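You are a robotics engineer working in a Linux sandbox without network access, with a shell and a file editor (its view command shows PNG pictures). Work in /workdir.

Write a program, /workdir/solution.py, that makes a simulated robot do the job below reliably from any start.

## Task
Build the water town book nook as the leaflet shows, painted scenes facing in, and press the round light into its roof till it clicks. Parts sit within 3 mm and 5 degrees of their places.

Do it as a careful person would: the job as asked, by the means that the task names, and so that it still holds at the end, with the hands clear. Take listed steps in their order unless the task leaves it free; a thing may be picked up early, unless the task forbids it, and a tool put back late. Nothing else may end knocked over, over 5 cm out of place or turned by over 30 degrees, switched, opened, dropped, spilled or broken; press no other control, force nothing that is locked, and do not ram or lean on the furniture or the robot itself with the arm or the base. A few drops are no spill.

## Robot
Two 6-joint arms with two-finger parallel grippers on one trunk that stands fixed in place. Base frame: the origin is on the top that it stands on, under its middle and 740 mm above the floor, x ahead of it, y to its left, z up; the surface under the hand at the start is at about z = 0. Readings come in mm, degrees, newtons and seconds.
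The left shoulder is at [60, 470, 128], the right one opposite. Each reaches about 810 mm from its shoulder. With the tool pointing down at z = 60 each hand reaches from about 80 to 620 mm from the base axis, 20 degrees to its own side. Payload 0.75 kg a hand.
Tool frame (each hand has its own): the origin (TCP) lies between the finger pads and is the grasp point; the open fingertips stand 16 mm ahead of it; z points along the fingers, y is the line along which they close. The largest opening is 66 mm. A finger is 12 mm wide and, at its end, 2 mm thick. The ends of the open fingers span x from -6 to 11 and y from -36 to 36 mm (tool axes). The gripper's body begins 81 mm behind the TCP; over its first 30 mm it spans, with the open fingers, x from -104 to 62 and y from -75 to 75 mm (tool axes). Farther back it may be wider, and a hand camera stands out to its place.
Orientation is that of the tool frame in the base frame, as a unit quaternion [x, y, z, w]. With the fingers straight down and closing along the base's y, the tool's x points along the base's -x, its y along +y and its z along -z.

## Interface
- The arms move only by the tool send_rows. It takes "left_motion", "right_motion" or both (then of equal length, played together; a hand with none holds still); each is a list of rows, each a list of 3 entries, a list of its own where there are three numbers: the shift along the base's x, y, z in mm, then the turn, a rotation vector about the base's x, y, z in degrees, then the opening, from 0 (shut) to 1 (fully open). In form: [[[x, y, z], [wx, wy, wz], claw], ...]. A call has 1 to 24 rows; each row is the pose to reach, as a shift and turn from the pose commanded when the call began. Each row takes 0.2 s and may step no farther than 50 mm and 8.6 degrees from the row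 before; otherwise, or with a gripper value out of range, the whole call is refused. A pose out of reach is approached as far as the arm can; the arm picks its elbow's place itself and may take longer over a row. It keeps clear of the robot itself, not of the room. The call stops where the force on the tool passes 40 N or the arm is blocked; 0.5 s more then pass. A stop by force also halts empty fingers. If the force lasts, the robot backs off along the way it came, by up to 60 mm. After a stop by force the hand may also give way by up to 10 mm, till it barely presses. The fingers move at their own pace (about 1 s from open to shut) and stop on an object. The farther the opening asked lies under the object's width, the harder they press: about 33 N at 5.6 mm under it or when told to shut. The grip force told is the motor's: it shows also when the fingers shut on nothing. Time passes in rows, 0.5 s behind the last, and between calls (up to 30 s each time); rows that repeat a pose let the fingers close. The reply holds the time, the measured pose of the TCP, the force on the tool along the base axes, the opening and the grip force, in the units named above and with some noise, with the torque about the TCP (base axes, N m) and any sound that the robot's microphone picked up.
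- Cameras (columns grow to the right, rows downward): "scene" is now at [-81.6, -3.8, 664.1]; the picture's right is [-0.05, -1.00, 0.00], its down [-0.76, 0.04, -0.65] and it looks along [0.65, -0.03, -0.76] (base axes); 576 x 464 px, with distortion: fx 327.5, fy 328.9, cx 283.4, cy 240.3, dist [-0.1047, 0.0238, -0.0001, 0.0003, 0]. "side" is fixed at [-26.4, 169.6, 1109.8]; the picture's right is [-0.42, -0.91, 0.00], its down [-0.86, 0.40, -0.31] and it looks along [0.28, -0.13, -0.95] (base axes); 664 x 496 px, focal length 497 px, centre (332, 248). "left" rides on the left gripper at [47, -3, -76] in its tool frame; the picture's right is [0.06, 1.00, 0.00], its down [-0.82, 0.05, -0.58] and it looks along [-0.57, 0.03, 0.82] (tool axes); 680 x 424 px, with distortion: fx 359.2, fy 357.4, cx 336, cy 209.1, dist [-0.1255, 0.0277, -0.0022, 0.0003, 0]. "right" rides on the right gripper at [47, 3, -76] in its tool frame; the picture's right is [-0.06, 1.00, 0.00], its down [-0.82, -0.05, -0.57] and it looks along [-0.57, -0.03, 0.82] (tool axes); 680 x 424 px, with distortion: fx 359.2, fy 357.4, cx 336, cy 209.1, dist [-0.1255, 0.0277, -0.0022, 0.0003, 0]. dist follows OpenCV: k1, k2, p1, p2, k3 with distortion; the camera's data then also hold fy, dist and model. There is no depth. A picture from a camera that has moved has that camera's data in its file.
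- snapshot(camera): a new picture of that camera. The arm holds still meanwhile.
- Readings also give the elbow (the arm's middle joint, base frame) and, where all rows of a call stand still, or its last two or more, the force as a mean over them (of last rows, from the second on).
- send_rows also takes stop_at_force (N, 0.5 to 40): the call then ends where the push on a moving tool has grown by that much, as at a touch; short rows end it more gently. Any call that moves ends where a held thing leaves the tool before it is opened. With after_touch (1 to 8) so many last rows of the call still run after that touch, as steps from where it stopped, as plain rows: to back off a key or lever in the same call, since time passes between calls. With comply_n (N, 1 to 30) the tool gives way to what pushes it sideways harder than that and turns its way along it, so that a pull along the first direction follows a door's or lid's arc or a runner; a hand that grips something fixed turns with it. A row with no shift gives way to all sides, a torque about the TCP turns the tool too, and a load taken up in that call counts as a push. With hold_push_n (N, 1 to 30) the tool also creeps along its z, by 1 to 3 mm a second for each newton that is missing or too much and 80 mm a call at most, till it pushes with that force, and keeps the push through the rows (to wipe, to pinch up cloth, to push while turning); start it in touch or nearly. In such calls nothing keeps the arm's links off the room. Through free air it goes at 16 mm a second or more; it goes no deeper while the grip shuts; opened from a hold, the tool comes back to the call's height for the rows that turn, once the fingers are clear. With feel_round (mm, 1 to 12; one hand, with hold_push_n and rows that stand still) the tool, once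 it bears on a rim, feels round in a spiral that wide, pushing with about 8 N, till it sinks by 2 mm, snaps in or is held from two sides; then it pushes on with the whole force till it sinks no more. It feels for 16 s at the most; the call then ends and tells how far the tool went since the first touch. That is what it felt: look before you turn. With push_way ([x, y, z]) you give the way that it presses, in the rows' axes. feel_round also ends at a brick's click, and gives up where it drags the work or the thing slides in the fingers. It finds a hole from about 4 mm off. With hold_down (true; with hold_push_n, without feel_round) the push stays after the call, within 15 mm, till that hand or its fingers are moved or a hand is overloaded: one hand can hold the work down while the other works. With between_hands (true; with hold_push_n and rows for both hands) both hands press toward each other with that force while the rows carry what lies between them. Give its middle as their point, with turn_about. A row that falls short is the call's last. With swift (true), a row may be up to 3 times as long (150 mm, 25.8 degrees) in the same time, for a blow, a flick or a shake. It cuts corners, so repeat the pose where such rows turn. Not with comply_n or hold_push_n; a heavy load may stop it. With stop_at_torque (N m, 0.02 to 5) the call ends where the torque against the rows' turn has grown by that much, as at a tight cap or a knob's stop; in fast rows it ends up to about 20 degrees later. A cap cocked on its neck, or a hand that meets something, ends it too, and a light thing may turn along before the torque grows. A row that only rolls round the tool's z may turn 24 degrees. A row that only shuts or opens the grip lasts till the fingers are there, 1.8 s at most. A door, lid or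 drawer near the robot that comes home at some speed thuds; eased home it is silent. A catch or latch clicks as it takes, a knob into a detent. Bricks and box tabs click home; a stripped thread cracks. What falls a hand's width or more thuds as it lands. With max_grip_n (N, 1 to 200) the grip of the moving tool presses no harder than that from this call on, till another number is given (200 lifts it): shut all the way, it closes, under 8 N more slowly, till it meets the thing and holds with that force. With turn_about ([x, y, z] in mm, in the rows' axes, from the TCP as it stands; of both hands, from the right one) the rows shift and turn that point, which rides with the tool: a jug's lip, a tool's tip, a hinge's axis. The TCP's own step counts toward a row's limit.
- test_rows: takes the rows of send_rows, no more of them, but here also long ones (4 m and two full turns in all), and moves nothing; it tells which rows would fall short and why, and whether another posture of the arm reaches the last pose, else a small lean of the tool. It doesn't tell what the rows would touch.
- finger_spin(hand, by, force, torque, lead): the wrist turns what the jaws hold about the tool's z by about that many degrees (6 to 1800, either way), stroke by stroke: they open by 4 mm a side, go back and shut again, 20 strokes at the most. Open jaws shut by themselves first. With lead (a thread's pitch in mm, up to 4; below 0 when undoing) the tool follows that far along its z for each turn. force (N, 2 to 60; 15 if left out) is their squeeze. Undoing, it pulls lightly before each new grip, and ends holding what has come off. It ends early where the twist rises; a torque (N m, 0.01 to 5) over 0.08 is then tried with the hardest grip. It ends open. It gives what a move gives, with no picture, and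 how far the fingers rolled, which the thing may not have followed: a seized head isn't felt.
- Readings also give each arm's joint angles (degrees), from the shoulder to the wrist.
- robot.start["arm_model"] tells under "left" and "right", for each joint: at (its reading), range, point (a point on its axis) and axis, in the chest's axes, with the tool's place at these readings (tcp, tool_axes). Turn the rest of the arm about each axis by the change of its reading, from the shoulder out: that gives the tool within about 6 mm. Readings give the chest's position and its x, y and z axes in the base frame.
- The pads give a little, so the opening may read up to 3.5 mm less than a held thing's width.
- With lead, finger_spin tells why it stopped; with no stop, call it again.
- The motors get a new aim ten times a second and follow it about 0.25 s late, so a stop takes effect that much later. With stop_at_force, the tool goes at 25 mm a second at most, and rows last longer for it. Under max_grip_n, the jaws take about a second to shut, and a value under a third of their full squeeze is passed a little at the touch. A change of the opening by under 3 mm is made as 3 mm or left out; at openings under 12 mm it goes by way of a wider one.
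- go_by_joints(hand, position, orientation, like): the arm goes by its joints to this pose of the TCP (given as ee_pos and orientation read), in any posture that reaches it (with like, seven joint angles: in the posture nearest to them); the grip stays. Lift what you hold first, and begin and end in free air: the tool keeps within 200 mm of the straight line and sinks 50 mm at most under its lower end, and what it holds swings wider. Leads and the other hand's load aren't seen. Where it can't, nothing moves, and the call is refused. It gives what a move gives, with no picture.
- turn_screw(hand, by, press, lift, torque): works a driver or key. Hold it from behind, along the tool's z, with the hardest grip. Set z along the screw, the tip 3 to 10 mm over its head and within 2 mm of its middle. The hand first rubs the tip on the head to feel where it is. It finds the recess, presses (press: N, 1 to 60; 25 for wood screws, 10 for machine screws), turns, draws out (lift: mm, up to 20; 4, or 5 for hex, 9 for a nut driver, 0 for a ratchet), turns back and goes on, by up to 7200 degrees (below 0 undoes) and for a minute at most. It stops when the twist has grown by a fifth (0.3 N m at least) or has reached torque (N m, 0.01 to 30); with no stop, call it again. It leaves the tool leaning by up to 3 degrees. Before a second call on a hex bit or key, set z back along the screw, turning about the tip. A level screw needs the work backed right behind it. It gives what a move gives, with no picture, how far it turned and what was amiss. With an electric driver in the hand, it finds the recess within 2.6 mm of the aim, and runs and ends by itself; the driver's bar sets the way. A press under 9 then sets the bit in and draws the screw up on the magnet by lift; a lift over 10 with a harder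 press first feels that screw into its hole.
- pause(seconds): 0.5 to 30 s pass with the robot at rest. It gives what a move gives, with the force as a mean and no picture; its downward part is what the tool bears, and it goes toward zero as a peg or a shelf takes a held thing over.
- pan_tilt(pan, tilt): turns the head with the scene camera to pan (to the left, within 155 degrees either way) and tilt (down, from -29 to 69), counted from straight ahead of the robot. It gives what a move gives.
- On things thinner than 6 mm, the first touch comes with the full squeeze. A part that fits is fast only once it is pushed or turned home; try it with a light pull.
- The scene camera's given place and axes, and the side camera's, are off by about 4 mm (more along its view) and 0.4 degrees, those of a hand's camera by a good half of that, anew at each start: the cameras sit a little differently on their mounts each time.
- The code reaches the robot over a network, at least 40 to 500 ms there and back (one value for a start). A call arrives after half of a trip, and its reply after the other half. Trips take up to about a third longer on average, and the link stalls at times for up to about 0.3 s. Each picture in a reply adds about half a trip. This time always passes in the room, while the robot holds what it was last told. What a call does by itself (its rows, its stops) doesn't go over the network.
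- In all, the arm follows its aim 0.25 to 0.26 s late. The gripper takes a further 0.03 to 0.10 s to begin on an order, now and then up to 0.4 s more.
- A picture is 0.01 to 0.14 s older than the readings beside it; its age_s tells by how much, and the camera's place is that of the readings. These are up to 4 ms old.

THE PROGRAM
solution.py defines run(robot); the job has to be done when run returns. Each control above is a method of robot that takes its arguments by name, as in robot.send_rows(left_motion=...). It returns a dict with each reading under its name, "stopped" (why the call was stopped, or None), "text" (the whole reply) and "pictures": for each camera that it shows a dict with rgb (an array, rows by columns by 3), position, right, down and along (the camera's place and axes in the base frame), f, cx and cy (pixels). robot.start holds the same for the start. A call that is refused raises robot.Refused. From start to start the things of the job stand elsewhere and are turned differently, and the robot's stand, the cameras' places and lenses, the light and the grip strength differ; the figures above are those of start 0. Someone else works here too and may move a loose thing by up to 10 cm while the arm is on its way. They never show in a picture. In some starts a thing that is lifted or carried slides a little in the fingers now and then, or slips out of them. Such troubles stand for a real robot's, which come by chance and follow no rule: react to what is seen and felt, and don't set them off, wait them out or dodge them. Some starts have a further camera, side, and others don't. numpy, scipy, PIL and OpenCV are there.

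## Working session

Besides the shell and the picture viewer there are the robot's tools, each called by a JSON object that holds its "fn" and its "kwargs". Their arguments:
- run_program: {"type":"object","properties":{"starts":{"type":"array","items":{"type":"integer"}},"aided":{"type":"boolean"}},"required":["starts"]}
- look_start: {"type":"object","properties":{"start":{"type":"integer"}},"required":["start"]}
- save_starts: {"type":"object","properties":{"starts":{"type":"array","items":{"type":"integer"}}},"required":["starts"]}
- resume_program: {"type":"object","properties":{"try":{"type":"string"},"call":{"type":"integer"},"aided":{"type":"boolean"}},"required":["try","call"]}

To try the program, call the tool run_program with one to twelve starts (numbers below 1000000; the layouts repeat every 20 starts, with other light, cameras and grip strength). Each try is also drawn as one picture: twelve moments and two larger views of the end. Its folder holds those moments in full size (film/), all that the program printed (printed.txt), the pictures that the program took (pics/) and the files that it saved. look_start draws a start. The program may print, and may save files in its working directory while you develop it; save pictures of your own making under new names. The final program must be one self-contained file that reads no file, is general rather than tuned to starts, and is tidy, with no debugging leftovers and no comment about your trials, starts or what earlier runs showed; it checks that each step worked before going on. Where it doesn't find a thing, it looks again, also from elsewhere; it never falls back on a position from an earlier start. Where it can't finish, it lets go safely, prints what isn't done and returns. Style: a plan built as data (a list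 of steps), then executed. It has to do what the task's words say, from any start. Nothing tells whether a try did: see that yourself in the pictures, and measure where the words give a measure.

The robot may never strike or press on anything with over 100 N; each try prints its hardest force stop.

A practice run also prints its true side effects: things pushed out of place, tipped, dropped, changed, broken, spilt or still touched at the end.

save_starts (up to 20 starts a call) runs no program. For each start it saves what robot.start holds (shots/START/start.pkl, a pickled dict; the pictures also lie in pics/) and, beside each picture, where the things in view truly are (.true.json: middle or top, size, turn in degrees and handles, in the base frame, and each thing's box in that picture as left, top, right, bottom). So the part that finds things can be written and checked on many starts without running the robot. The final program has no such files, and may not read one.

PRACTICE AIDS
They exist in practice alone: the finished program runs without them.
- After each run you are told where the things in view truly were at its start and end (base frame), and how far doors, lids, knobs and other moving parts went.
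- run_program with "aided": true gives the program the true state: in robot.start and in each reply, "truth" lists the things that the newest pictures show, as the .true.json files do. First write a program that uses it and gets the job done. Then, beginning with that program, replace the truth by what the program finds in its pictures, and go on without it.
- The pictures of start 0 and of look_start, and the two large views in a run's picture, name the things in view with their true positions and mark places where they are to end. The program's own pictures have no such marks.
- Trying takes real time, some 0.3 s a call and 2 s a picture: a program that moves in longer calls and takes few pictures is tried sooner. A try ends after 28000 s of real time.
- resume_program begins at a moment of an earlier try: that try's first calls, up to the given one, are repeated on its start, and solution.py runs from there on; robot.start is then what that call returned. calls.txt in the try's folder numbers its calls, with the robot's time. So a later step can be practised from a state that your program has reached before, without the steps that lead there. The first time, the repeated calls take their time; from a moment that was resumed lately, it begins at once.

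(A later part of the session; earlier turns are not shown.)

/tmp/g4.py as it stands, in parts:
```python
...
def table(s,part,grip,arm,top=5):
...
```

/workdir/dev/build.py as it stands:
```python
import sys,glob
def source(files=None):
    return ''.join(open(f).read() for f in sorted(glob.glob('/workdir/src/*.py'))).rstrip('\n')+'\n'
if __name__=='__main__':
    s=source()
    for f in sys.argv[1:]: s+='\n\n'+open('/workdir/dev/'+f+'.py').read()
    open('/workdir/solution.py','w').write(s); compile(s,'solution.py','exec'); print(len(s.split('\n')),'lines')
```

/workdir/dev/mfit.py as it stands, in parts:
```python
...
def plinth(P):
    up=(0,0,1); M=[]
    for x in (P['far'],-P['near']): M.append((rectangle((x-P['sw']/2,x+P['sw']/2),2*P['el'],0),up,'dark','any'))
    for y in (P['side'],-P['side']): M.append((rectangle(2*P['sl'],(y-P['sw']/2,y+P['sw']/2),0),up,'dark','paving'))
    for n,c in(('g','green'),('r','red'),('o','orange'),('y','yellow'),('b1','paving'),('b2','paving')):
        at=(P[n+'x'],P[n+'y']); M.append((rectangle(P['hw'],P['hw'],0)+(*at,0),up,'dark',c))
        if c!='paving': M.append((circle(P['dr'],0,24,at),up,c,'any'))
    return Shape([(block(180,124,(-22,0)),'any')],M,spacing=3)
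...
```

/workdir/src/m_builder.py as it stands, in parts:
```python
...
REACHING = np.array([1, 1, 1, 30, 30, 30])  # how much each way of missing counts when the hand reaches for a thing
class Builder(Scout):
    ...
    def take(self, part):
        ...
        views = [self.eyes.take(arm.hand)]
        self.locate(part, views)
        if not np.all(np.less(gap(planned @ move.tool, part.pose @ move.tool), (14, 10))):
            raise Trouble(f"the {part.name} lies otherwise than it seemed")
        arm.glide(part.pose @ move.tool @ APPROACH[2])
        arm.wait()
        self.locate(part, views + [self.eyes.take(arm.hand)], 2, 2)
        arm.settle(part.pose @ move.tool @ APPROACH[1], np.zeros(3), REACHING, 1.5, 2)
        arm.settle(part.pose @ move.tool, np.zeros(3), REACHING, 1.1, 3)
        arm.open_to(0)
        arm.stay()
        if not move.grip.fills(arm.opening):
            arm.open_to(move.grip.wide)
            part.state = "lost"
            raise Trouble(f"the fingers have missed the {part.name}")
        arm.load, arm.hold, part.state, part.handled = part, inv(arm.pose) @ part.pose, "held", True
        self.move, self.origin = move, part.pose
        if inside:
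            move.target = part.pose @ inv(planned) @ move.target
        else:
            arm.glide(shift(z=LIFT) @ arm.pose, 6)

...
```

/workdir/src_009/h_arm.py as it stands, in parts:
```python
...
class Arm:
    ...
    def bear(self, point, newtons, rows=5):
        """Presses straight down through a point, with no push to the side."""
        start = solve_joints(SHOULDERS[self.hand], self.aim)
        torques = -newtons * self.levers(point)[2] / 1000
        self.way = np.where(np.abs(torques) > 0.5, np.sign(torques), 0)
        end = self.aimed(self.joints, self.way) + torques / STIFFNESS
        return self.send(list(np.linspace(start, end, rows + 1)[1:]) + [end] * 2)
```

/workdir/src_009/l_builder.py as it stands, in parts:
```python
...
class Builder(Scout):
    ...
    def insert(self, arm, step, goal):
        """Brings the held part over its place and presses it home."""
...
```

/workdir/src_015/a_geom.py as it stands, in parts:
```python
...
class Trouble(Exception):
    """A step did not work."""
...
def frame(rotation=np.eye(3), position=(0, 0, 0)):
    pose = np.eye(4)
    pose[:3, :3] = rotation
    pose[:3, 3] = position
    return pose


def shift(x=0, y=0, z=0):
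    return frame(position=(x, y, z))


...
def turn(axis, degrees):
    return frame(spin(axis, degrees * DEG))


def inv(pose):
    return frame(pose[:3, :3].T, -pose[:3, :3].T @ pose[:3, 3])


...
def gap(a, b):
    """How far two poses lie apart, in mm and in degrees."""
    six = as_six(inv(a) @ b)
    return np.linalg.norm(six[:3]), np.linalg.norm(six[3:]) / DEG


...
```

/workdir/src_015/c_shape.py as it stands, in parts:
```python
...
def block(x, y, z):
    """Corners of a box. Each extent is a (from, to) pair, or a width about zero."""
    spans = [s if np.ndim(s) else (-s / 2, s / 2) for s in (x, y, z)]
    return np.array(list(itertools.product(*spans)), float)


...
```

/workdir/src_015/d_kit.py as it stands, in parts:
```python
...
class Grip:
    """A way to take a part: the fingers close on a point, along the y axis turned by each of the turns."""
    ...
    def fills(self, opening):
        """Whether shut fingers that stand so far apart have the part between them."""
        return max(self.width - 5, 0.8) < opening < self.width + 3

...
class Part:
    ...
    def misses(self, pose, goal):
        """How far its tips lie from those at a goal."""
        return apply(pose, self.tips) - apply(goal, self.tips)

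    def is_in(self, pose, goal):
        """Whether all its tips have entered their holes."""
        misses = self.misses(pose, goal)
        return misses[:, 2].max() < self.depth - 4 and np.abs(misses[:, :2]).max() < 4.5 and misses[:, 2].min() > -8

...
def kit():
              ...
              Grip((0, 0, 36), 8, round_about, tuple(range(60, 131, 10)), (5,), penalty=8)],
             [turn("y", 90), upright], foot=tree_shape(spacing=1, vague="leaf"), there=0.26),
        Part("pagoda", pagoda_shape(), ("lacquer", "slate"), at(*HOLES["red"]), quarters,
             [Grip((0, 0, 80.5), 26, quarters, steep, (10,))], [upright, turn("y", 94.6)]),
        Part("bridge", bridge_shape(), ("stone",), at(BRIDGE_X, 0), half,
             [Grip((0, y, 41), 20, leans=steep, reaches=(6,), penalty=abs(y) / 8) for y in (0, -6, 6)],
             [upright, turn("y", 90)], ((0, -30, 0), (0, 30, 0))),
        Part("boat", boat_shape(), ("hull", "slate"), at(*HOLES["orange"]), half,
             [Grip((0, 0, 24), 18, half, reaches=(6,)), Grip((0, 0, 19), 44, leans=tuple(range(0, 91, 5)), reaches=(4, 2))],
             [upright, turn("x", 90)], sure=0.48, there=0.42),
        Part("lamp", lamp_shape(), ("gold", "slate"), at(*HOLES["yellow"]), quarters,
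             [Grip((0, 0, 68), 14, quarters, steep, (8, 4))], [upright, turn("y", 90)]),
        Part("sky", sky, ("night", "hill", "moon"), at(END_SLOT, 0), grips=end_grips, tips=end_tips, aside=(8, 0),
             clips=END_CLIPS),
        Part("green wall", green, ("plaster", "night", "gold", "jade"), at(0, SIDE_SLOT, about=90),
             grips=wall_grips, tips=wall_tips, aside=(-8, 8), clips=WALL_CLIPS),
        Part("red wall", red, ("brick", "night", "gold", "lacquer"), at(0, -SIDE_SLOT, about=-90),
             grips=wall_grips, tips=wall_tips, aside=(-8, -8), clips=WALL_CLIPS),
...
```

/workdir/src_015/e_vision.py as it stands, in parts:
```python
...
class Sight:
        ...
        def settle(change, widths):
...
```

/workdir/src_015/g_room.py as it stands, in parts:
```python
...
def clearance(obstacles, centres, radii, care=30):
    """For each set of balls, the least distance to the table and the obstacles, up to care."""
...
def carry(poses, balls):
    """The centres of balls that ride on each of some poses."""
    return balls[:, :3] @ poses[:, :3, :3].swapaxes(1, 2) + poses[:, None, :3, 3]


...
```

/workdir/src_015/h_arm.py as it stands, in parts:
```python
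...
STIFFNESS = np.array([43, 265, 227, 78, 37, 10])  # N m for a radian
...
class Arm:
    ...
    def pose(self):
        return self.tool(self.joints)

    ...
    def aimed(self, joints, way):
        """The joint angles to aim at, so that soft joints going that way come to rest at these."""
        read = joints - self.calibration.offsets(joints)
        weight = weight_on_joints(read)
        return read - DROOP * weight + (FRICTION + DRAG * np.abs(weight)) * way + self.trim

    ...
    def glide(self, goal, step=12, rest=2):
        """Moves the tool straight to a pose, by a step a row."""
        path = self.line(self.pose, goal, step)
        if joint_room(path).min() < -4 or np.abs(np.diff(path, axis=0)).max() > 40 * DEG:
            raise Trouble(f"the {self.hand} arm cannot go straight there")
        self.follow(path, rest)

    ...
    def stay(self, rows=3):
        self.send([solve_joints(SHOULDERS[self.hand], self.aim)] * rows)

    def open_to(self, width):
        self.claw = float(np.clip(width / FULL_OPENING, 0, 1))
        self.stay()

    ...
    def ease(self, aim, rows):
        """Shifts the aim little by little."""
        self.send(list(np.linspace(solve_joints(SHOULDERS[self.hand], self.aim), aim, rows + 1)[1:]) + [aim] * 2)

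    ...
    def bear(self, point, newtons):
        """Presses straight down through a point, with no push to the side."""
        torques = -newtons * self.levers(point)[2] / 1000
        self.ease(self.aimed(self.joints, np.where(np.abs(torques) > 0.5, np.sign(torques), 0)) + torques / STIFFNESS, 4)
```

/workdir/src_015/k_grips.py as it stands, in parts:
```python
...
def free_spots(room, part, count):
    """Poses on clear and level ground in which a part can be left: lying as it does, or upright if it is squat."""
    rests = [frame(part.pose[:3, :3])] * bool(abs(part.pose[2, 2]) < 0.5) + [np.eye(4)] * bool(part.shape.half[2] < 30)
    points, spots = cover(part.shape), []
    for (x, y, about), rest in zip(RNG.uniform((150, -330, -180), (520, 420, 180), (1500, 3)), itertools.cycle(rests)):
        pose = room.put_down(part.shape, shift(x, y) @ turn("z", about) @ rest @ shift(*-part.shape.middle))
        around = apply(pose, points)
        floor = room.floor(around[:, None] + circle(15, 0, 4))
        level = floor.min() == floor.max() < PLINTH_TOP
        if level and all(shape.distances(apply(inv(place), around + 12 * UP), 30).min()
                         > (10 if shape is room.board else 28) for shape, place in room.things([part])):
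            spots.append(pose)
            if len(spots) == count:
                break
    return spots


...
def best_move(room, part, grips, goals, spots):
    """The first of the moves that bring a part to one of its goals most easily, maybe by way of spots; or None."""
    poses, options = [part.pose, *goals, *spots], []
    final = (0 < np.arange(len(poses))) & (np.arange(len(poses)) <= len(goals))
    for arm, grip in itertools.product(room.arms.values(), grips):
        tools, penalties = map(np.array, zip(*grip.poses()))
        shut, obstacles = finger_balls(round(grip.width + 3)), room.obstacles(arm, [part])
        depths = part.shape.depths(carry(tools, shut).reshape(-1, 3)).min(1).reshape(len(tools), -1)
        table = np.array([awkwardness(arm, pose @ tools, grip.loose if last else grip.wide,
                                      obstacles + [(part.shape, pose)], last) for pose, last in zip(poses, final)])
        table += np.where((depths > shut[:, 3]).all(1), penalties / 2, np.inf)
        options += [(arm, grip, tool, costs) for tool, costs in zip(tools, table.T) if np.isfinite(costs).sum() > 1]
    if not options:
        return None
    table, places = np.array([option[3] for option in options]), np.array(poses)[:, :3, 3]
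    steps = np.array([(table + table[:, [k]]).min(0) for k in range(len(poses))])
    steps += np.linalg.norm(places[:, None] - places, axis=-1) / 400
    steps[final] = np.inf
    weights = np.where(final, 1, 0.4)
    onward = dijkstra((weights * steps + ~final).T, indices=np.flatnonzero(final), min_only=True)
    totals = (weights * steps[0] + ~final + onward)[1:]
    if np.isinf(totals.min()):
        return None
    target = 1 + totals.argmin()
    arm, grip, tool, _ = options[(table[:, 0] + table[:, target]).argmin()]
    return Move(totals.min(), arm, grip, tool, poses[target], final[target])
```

```bash
cd /workdir && python - <<'EOF'
import sys; sys.path.insert(0,'dev'); from ed import ed
ed('src/m_builder.py',
('''        arm.settle(part.pose @ move.tool, np.zeros(3), REACHING, 1.1, 3)
''','''        if inside:
            move.target'''),
'''        arm.settle(part.pose @ move.tool, np.zeros(3), REACHING, 1.1, 3, free=False)
        arm.bear(arm.pose[:3, 3], 0)
        self.move, self.origin = move, part.pose
        arm.load, arm.hold, part.state, part.handled = part, inv(arm.pose) @ part.pose, "held", True
        arm.open_to(0)
        arm.stay()
        if not move.grip.fills(arm.opening):
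            raise Trouble(f"the fingers have missed the {part.name}")
        arm.hold = inv(arm.pose) @ part.pose
''')
ed('src/d_kit.py','''Grip((0, 0, 24), 18, half, reaches=(6,)), Grip((0, 0, 19), 44, leans=tuple(range(0, 91, 5)), reaches=(4, 2))],''',
'''Grip((0, 0, 24), 18, half, reaches=(6,)),
              Grip((0, 0, 19), 44, leans=tuple(range(0, 91, 5)), reaches=(4, 2, 0.5))],''')
ed('src/k_grips.py',
'''    rests = [frame(part.pose[:3, :3])] * bool(abs(part.pose[2, 2]) < 0.5) + [np.eye(4)] * bool(part.shape.half[2] < 30)
''',
'''    rolls = range(0, 360, 5) if part.foot else part.turns
    lying = max((rest @ turn("z", roll) for rest in part.rests for roll in rolls), key=lambda rest: rest[2, :3] @ part.pose[2, :3])
    rests = [lying] * bool(abs(lying[2, 2]) < 0.5) + [np.eye(4)] * bool(part.shape.half[2] < 30)
''',
'''        table += np.where((depths > shut[:, 3]).all(1), penalties / 2, np.inf)
''',
'''        table += np.where((depths > shut[:, 3]).all(1), penalties / 2, np.inf)
        table[0, clearance(obstacles, carry(part.pose @ tools, shut), shut[:, 3], 1) < 0.3] = np.inf
''')
EOF
export OMP_NUM_THREADS=1 OPENBLAS_NUM_THREADS=1
python dev/build.py rec trace e2; cat dev/lib.py | head -40; awk 'length>120' src/*.py; timeout 500 python dev/g5.py 015_start518 boat boat 8
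```

```text
2377 lines
import sys,pickle,time,glob,json,os; sys.path.insert(0,'/workdir/dev')
import build; exec(build.source())
from truth import truth
from sheet import sheet
np.set_printoptions(suppress=True,linewidth=200,precision=2)
exec(open('/workdir/dev/names.py').read())
def overlay(view,sights,gamma=.7,z=1):
    p=view.picture; im=np.ascontiguousarray((255*np.clip(p.rgb/255.,0,1)**gamma).astype(np.uint8)[:,:,::-1])
    if z!=1: im=cv2.resize(im,None,fx=z,fy=z,interpolation=cv2.INTER_CUBIC)
    for s in sights:
        e=s.edges(1500)
        if not len(e): continue
        o,st=e.evidence(p,3); good=(st*np.exp(-.5*o**2)).max(1)
        for u,g in zip((e.pixels+.5)*z-.5,good): cv2.circle(im,(int(round(u[0])),int(round(u[1]))),0 if z<3 else 1,(0,255,0) if g>.25 else (255,0,255),-1)
    return im
def closeup(sights,box=360,gamma=.7,pad=12,dots=True):
    p=sights[0].picture; im=np.ascontiguousarray((255*np.clip(p.rgb/255.,0,1)**gamma).astype(np.uint8)[:,:,::-1])
    E=[s.edges(1500) for s in sights]
    px=p.pixels(apply(inv(links_of(sights[0].camera)[0])@links_of(sights[0].links)[0],sights[0].shape.corners)); px=np.clip(px,0,p.size)
    lo,hi=px.min(0)-pad,px.max(0)+pad; z=box/(hi-lo).max(); c=(lo+hi)/2
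    f=-1 if links_of(sights[0].camera)[0][2,1]>0 else 1
    M=np.array([[f*z,0,box/2-f*z*c[0]],[0,f*z,box/2-f*z*c[1]]])
    out=cv2.warpAffine(im,M,(box,box),flags=cv2.INTER_CUBIC)
    for e in E:
        if not len(e) or not dots: continue
        o,s=e.evidence(p,3); good=(s*np.exp(-.5*o**2)).max(1)
        for u,g in zip(e.pixels@M[:,:2].T+M[:,2],good): cv2.circle(out,(int(round(u[0])),int(round(u[1]))),1 if z>2.5 else 0,(0,255,0) if g>.25 else (255,0,255),-1)
    return out
def load(run):
    L=pickle.load(open(f'/workdir/runs/{run}/log.pkl','rb'))
    for e in L:
        for v in e[2].get('pictures',{}).values(): v['rgb']=cv2.imdecode(v['rgb'],1)
    return L
class EndOfLog(BaseException): pass
class Replay:
    replaying=True
    class Refused(Exception): pass
    def __init__(s,run,stop=10**9): s.log=load(run); s.start=s.log[0][2]; s.k=0; s.stop=stop; s.clock=0; s.note={}; s.warned=False
    def __getattr__(s,name):
        def call(**kw):
        return self.is_in(pose, goal) and max(*self.misses(pose, goal)[:, 2], abs(lean)) < 2.3 and gap(pose, goal)[1] < 9
    """Moves the unknowns till the shapes' edges lie on those of the pictures. Returns how much speaks for the result."""
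              (block((-104, -26), 48, (-138, -92)), "finger"), (block((30, 62), 22, (-100, -64)), "finger")], spacing=50)
        over = [(np.abs(local - shape.middle) < shape.half)[..., :2].all(-1) for shape in (self.plinth.shape, self.board)]
        self.ease(self.aimed(self.joints, np.where(np.abs(torques) > 0.5, np.sign(torques), 0)) + torques / STIFFNESS, 4)
        swells = {part.shape: 2.2 if part.clips else 1 for part in self.room.parts.values() if part is not self.room.plinth}
    lying = max((rest @ turn("z", roll) for rest in part.rests for roll in rolls), key=lambda rest: rest[2, :3] @ part.pose[2, :3])
        self.arm.glide(shift(z=6 - self.part.misses(self.pose, self.goal)[:, 2].min() + self.part.depth) @ self.arm.pose, 4)
[[265.05 378.05  12.62]
 [231.73 466.62  -3.57]]
left 7.8 (0, 0, 19) 24 False [289.48 267.39  18.  ] lean 15 2
left 7.8 (0, 0, 19) 24 False [326.63 210.85  18.  ] lean 14 2
left 7.3 (0, 0, 19) 24 False [197.5  115.08   9.  ] lean 15 2
left 8.1 (0, 0, 19) 24 False [291.85 400.32   9.  ] lean 14 2
left 8.4 (0, 0, 19) 24 False [184.08 272.47   9.  ] lean 15 2
left 7.8 (0, 0, 19) 24 False [261.02 280.64  18.  ] lean 13 2
left 7.9 (0, 0, 19) 24 False [169.69 205.01   9.  ] lean 15 2
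left 7.5 (0, 0, 19) 24 False [166.08 217.52   9.  ] lean 14 2
```

```bash
cd /workdir && grep -n "Moves the unknowns" -B2 -A3 src/e_vision.py; grep -n "swells = " -B3 -A4 src/i_eyes.py; cat src/i_eyes.py
```

```text
181-
182-def fit(sights, unknowns, reaches=(10, 4, 3)):
183:    """Moves the unknowns till the shapes' edges lie on those of the pictures. Returns how much speaks for the result."""
184-    size, firmness = 6 * len(unknowns), firmness_of(unknowns)
185-    for reach in reaches:
186-        found = [(sight, sight.edges()) for sight in sights]
30-                self.body += [(shape, [pose], 4) for shape, pose in arm.body()]
31-
32-    def screens(self, without):
33:        swells = {part.shape: 2.2 if part.clips else 1 for part in self.room.parts.values() if part is not self.room.plinth}
34-        things = [(shape, [pose], swells.get(shape, 0)) for shape, pose in self.room.things()]
35-        return [screen for screen in things + self.body if screen[0] is not without]
36-
37-    def sight(self, shape, links, piece=None):
# ------------------------------------------------------------------ looking

PAVING = np.array([(x, y, 0) for x in (-62, -25, -12, 20, 32, 66) for y in (-40, 40)], float)
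CELL = 4


def probes(shape, pose):
    """Points in a shape that stands at this pose, and points close around it, on a few levels."""
    corners = apply(pose, shape.corners)
    low, high = corners.min(0), corners.max(0)
    points = RNG.uniform(low - 14, high + 14, (20000, 3))
    points[:, 2] = RNG.choice(np.linspace(low[2], high[2], 13)[1::2].round(), len(points))
    outside = shape.depths(apply(inv(pose), points)).min(1)
    return points[outside < -0.5][:160], points[(outside > 5) & (outside < 14)][:160]


class View:
    """A picture, the pose of its camera, and the robot's body as it stood then."""

    def __init__(self, room, name, picture, camera):
        self.room, self.name, self.picture, self.camera = room, name, picture, camera
        self.arm = room.arms.get(name)
        self.body = [(FOOT, [shift(*shoulder)], 0) for shoulder in SHOULDERS.values()]
        for arm in room.arms.values():
            if arm is self.arm:
                self.read, self.fingers = arm.read, finger_shape(round(arm.opening))
                self.tool = [camera, inv(arm.calibration.mount())]
                self.body += [(shape, self.tool + [inv(arm.pose) @ pose], 1.5) for shape, pose in arm.body()[3:]]
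            else:
                self.body += [(shape, [pose], 4) for shape, pose in arm.body()]

    def screens(self, without):
        swells = {part.shape: 2.2 if part.clips else 1 for part in self.room.parts.values() if part is not self.room.plinth}
        things = [(shape, [pose], swells.get(shape, 0)) for shape, pose in self.room.things()]
        return [screen for screen in things + self.body if screen[0] is not without]

    def sight(self, shape, links, piece=None):
        return Sight(self.picture, [self.camera], piece or shape, links, self.screens(shape))

    def pixels(self, points):
        return self.picture.pixels(apply(inv(self.camera.pose), points))

    def scale(self, point):
        """Pixels to a millimetre at this point."""
        return self.picture.focal / np.linalg.norm(point - self.camera.pose[:3, 3])

    def over_table(self):
        """At half size: which pixels have the table behind them."""
        (width, height), centre = self.picture.size, self.picture.centre
        rays = np.dstack(np.meshgrid(np.arange(0, width, 2) - centre[0], np.arange(0, height, 2) - centre[1],
                                     self.picture.focal)) @ self.camera.pose[:3, :3].T
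        ground = self.camera.pose[:2, 3] - rays[..., :2] * self.camera.pose[2, 3] / np.minimum(rays[..., 2:], -1)
        low, high = np.transpose(TABLE)
        return self.picture.valid[::2, ::2] & ((ground > low - 20) & (ground < high + 20)).all(-1)

    def likeness(self, paints):
        """At half size: how much the picture looks like any of these paints."""
        colours = self.picture.rgb[::2, ::2] * np.float32(self.picture.gain / 255)
        return np.max([likeness(colours, np.array(PAINT[paint])) for paint in paints], axis=0).astype(np.float32) ** 4

    def plain(self):
        return self.likeness(("table", "board"))

    def painted(self, part):
        """At half size: where the picture shows a part's paints, and where it shows anything new on the table."""
        free = self.over_table.astype(np.float32)
        grounds = [self.room.board] + [self.room.plinth.shape] * part.handled
        for shape, links, _ in self.screens(part.shape):
            pose = inv(self.camera.pose) @ links_of(links)[0]
            for corners in shape.solids * (shape not in grounds):
                corners = apply(pose, corners)
                if corners[:, 2].mean() > 5:
                    outline = np.clip(self.picture.pixels(corners) / 2, -3000, 3000).round().astype(np.int32)
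                    cv2.fillConvexPoly(free, cv2.convexHull(outline), 0)
        like = self.likeness(part.keys)
        return np.dstack([free * like / (like + self.plain + 0.004), free])


class Eyes:
    """Takes pictures and finds the parts in them."""

    def __init__(self, robot, room):
        self.robot, self.room = robot, room
        self.gains, self.latest = {}, {}

    def take(self, name):
        data = self.robot.snapshot(camera=name)["pictures"][name]
        gain = self.gains.get(name, np.full(3, 170 / max(np.percentile(data["rgb"], 95), 1)))
        picture, arm = Picture(data, gain), self.room.arms.get(name)
        self.latest[name] = picture
        if arm is None:
            return View(self.room, name, picture, Unknown(picture.read, 4, 0.4))
        return self.imagine(arm, arm.joints[None])[0]

    def imagine(self, arm, postures):
        """Views from some postures of an arm, all with its latest picture."""
        cameras, doubts = arm.tool(postures) @ arm.calibration.mount(), arm.calibration.doubt(postures)
        return [View(self.room, arm.hand, self.latest[arm.hand], Unknown(camera, spread=doubt))
                for camera, doubt in zip(cameras, doubts)]

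    def balance(self, view):
        """Sets a camera's colours by the plinth's paving."""
        seen = look_up(view.picture.rgb, view.pixels(apply(self.room.plinth.pose, PAVING))[None])[0]
        lit = np.median(seen[np.argsort(seen.sum(1))[4:]], axis=0)
        view.picture.gain = self.gains[view.name] = np.array([179, 180, 174]) / np.maximum(lit, 20)

    def orient(self, view):
        """Finds the camera's pose by the plinth. Tells whether that worked."""
        plinth, camera, focal = self.room.plinth, view.camera, view.picture.focal
        sight = view.sight(plinth.shape, [plinth.pose])
        doubt = np.sqrt(np.diag(camera.doubt))
        span = view.scale(plinth.pose[:3, 3]) * doubt[:2].max() + focal * doubt[3:5].max()
        if span > 8:
            right, down = slide(sight, int(2.5 * span), 3)[1] / focal
            camera.pose = camera.pose @ nudge([0, 0, 0, down, -right, 0])
        fit([sight], [camera], (18, 10, 6, 3, 3) if span > 4 else (8, 3, 3))
        return sight.match > 0.55 and sight.length > 300

    def guesses(self, part, views, maps):
        """Poses on the table in which a part would fill its paints in all the views, likeliest first."""
        grid = np.stack(np.meshgrid(np.arange(*TABLE[0], CELL), np.arange(*TABLE[1], CELL), [0.0]), -1)[:, :, 0]
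        grid[..., 2] = self.room.floor(grid)
        rim = int(part.shape.radius / CELL) + 5

        @functools.cache
        def layer(height):
            points = (grid + height * UP).astype(np.float32)
            shown, seen = sum(look_up(image, view.pixels(points) / 2)
                              for view, image in zip(views, maps)).transpose(2, 0, 1)
            return np.pad((shown + 0.15) / (seen + 0.6), rim, "edge")

        def filled(points):
            cells = np.rint(points[:, :2] / CELL).astype(int) + rim
            return sum(layer(z)[y:y + grid.shape[0], x:x + grid.shape[1]]
                       for (x, y), z in zip(cells, points[:, 2])) / len(points)

        found = []
        for rest in part.rests:
            rest = shift(*-apply(rest, (part.sign or part.shape).middle) * (1, 1, 0)) @ rest
            rest = shift(z=-apply(rest, part.shape.corners)[:, 2].min()) @ rest
            inner, outer = probes(part.sign or part.shape, rest)
            period = 360 / len(part.turns) if abs(rest[2, 2]) > 0.9 else 360
            abouts = np.arange(0, period, 6 if part.shape.radius > 80 else 15)
            scores = np.array([filled(apply(turn("z", about), inner)) - filled(apply(turn("z", about), outer))
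                               for about in abouts])
            peaks = np.argwhere(scores == maximum_filter(scores, (5, 11, 11), mode=("wrap", "nearest", "nearest")))
            for k, row, column in peaks[np.argsort(-scores[tuple(peaks.T)])[:12]]:
                found.append((scores[k, row, column], shift(*grid[row, column]) @ turn("z", abouts[k]) @ rest))
        return sorted(found, key=lambda guess: -guess[0])

    def measure(self, part, pose, views, mm=(6, 6, 2), degrees=(4, 4, 8), reaches=(10, 5, 3)):
        """Fits a part to some views, whose cameras may give a little: (match, pose, sights)."""
        middle = apply(pose, part.shape.middle)
        unknown = Unknown(shift(*middle), mm, degrees)
        sights = [view.sight(part.shape, [unknown, shift(*-middle) @ pose]) for view in views]
        sights = [sight for sight in sights if len(sight.edges(40)) > 8]
        for sight in sights:
            camera = sight.camera[0]
            sight.camera = [Unknown(camera.pose, spread=camera.spread)]
        fit(sights, [unknown] + [sight.camera[0] for sight in sights], reaches)
        return match_of(sights), unknown.pose @ shift(*-middle) @ pose, sights

    def roll(self, part, pose, views, doubt):
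        """The pose of a round part, turned about its axis till its square peg fits the views best."""
        def tried(about):
            unknown = Unknown(turn("z", about), 0.8, (0.5, 0.5, 5))
            sights = [view.sight(part.shape, [pose, unknown], part.foot) for view in views]
            return fit(sights, [unknown], (4, 2, 2)), heading(unknown.pose)

        scores, abouts = np.transpose(list(map(tried, range(-45, 45, 9))))
        scores = 6 * scores - 0.5 * (abouts / doubt) ** 2
        return pose @ turn("z", np.angle(np.exp(scores - scores.max() + 4j * abouts * DEG).sum(), deg=True) / 4)

    def search(self, part, views):
        """The pose on the table that best explains the views, and how well: (match, pose)."""
        large, maps = part.shape.radius > 80, [view.painted(part) for view in views]
        doubts = ((15, 15, 0.3), (0.3, 0.3, 6), (26, 12, 6, 3)) if large else ((6, 6, 3), (6, 6, 8), (12, 6, 3))

        def tried(pose):
            match, pose, sights = self.measure(part, pose, views, *doubts)
            return sum((sight.match - 0.35) * sight.length for sight in sights), match, pose

        def filled(pose):
            points = probes(part.sign or part.shape, pose)[0][None]
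            shown, seen = sum(look_up(image, view.pixels(points) / 2)[0].sum(0) for view, image in zip(views, maps))
            return shown / (seen + 1)

        clips = [self.room.plinth.pose @ clip for clip in part.clips]
        if clips and max(fills := list(map(filled, clips))) > 0.35:
            _, match, pose = max((tried(clips[np.argmax(fills)] @ turn("z", about)) for about in (0, 180)),
                                 key=lambda one: one[0])
            if match > part.sure:
                return match, pose
        guesses, found = self.guesses(part, views, maps), []
        for score, guess in guesses[:10]:
            if found and score < 0.9 * guesses[0][0] and max(match for _, match, _ in found) > part.sure:
                break
            found.append(tried(guess))
        _, _, pose = max(found, key=lambda one: one[0])
        if large:
            variants = [shift(y=share * part.shape.half[1]) for share in (-0.6, -0.3, 0.3, 0.6)] + [turn("z", 180)]
            found += [tried(pose @ variant) for variant in variants]
        return max(found, key=lambda one: one[0])[1:]
```

```bash
cd /workdir && python - <<'EOF'
import sys; sys.path.insert(0,'dev'); from ed import ed
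ed('src/d_kit.py','''        return self.is_in(pose, goal) and max(*self.misses(pose, goal)[:, 2], abs(lean)) < 2.3 and gap(pose, goal)[1] < 9
''','''        worst = max(*self.misses(pose, goal)[:, 2], abs(lean))
        return self.is_in(pose, goal) and worst < 2.3 and gap(pose, goal)[1] < 9
''')
ed('src/e_vision.py','''"""Moves the unknowns till the shapes' edges lie on those of the pictures. Returns how much speaks for the result."""''',
'''"""Moves the unknowns till the shapes' edges lie on those of the pictures. Returns how much speaks for that."""''')
ed('src/f_body.py','''              (block((-104, -26), 48, (-138, -92)), "finger"), (block((30, 62), 22, (-100, -64)), "finger")], spacing=50)''',
'''              (block((-104, -26), 48, (-138, -92)), "finger"), (block((30, 62), 22, (-100, -64)), "finger")],
             spacing=50)''')
ed('src/g_room.py','''        over = [(np.abs(local - shape.middle) < shape.half)[..., :2].all(-1) for shape in (self.plinth.shape, self.board)]''',
'''        over = [(np.abs(local - shape.middle) < shape.half)[..., :2].all(-1)
                for shape in (self.plinth.shape, self.board)]''')
ed('src/h_arm.py','''        self.ease(self.aimed(self.joints, np.where(np.abs(torques) > 0.5, np.sign(torques), 0)) + torques / STIFFNESS, 4)''',
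'''        way = np.where(np.abs(torques) > 0.5, np.sign(torques), 0)
        self.ease(self.aimed(self.joints, way) + torques / STIFFNESS, 4)''')
ed('src/i_eyes.py','''        swells = {part.shape: 2.2 if part.clips else 1 for part in self.room.parts.values() if part is not self.room.plinth}
''','''        swells = {part.shape: 2.2 if part.clips else 1 for part in self.room.parts.values()
                  if part is not self.room.plinth}
''')
ed('src/k_grips.py','''    lying = max((rest @ turn("z", roll) for rest in part.rests for roll in rolls), key=lambda rest: rest[2, :3] @ part.pose[2, :3])
''','''    lying = max((rest @ turn("z", roll) for rest in part.rests for roll in rolls),
                key=lambda rest: rest[2, :3] @ part.pose[2, :3])
''')
ed('src/l_fitting.py','''        self.arm.glide(shift(z=6 - self.part.misses(self.pose, self.goal)[:, 2].min() + self.part.depth) @ self.arm.pose, 4)
''','''        lowest = self.part.misses(self.pose, self.goal)[:, 2].min() - self.part.depth
        self.arm.glide(shift(z=6 - lowest) @ self.arm.pose, 4)
''')
EOF
export OMP_NUM_THREADS=1 OPENBLAS_NUM_THREADS=1
awk 'length>120' src/*.py; python dev/build.py rec trace e2; (timeout 550 python dev/mock.py 18 11 3 7 0 > /tmp/m1.txt 2>&1 &) ; timeout 550 python dev/fuzz.py 5 18 4 9 12 2>&1 | tail -40; sleep 5; cat /tmp/m1.txt | tail -30
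```

```text
2384 lines
 bea:r10 sky:r20 gre:l20green wall: the green wall is not where it was
 gre:l20green wall: the left arm finds no place to look from
 red:r20 gat:r10 roo:r10roof: the left arm stopped: it falls short of its aim
 roo:r10 lig:l30light: the right arm finds no place to look from
 lig:r10 | clock 2242 calls 695 pics 311 cpu 85
4 tre:l60 tre:l0 pag:l10 bri:r10bridge: the bridge is not where it was
 bri:r10bridge: the bridge is not where it was
bridge: the right arm stopped: it falls short of its aim
 bri:r10bridge: the left arm finds no place to look from
 boa:l0 lam:l0 sky:l10sky: the sky is not where it was
 sky:l10 gre:l10 red:r20red wall: the left arm stopped: it falls short of its aim
 gat:l10gate: the left arm stopped: it falls short of its aim
 bea:r30 roo:r30 lig:l10light: the light is not where it was
 lig:l10light: the light is not where it was
 lig:l10light: the left arm stopped: it falls short of its aim
 lig:l10light: the light is not where it was
 lig:l10 | clock 1368 calls 433 pics 212 cpu 40
9 tre:l50 pag:r10pagoda: the pagoda is not where it was
 pag:r10 bri:r10bridge: the bridge is not where it was
 bri:r10bridge: the cameras do not make out the held bridge
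bridge: the left arm stopped: it falls short of its aim
 bri:r0bridge: the right arm stopped: it falls short of its aim
 bri:r0 boa:l20boat: the right arm finds no place to look from
boat: the left arm stopped: it falls short of its aim
 boa:r0 lam:r10lamp: the right arm stopped: it falls short of its aim
 sky:r50 gre:l30green wall: the green wall is not where it was
 gre:l30green wall: the green wall is not where it was
 gre:l30green wall: the green wall is not where it was
 gre:l30green wall: the green wall is not where it was
 gre:l30red wall: the left arm stopped: it falls short of its aim
 red:r0 gat:l30 bea:r10roof: the right arm stopped: it falls short of its aim
 roo:r0 lig:l30 | clock 1516 calls 478 pics 233 cpu 44
12 tre:l90> tre:l50 pag:r10 bri:r10 boa:r0 lam:r20lamp: the right arm stopped: it falls short of its aim
 sky:l30 gre:l10green wall: the right arm finds no place to look from
 red:r10 gat:l20 bea:r10 roo:r10roof: the right arm stopped: it falls short of its aim
 roo:r10
GLIDE take [ 20.  -0. 123.  11.  53. -67.] [ 20.  -0. 123.  11.  53. -67.]
roof: the right arm stopped: it falls short of its aim
 roo:r10 lig:l30light: the light is not where it was
 lig:l30 | clock 1408 calls 445 pics 197 cpu 44
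18 tre:l100> tre:l50(-72,37)(-78,35) pag:r20(127,49)(151,42) bri:r10(64,30)(162,37) boa:l85> boa:r60> boa:r0(71,23)(127,39) lam:r20(110,25)(68,31) sky:l30(-132,60)(-50,39) gre:l10(-105,46)(-146,48) red:r10(32,64)(126,42) gat:l20(-133,55)(-172,52) bea:r20(144,47)(54,28) roo:r10(109,28)(57,20) lig:l30(-82,47)(-44,27) | clock 1164 calls 390 pics 169 cpu 35
11 tre:l90> tre:l40(-85,59)(-72,16) pag:l30(-75,59)(-49,64) bri:r10(73,39)(161,27) boa:l10(-65,32)(-98,20) lam:r20(103,39)(58,35) sky:l30(-147,53)(-73,33) gre:l10(-91,60)(-132,42) red:r10(63,57)(135,33) gat:l20(-171,60)(-119,37) bea:r10(48,35)(126,29) roo:r10(100,30)(38,25) lig:l30(-78,37)(-75,52) | clock 1118 calls 369 pics 165 cpu 31
3 tre:l100> tre:l50(-87,61)(-56,38) pag:l30(-87,63)(-37,49) bri:r10(123,43)(66,31) boa:r10(67,27)(104,38) lam:r20(100,23)(57,52) sky:l30(-125,57)(-48,43) gre:l10(-131,43)(-85,59) red:r10(72,56)(157,50) gat:l20(-123,50)(-171,37) bea:r10(145,37)(49,19) roo:r10(84,30)(126,27) lig:l30(-104,46)(-61,47) | clock 1066 calls 360 pics 165 cpu 34
7 tre:l100> tre:l50(-45,61)(-63,35) pag:l30(-46,45)(-138,45) bri:r10(139,31)(66,27) boa:l10(-61,27)(-103,24) lam:r20(101,32)(41,57) sky:l30(-176,63)(-113,38) gre:l10(-123,56)(-149,21) red:r10(149,57)(133,28) gat:l20(-122,36)(-162,56) bea:r10(26,31)(131,23) roo:r10(84,24)(76,50) lig:l30(-67,41)(-120,60) | clock 1138 calls 374 pics 165 cpu 35
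0 tre:r110> tre:r70(70,55)(117,26) pag:l30(-68,62)(-90,26) bri:r10(70,42)(151,30) boa:l10(-81,30)(-106,20) lam:r20(92,42)(49,53) sky:l30(-135,48)(-64,48) gre:l10(-96,55)(-104,39) red:r10(143,51)(171,36) gat:l20(-115,50)(-174,41) bea:r10(33,41)(121,32) roo:r10(97,28)(51,45) lig:l30(-70,60)(-53,19) | clock 1089 calls 358 pics 165 cpu 35
```

```bash
cd /workdir && rm -rf src_016 && cp -r src src_016 && python dev/build.py rec trace e2 && du -sh runs && df -h . | tail -1
```

```text
2384 lines
5.7G	runs
/dev/vda        252G  7.4G   74G  10% /
```

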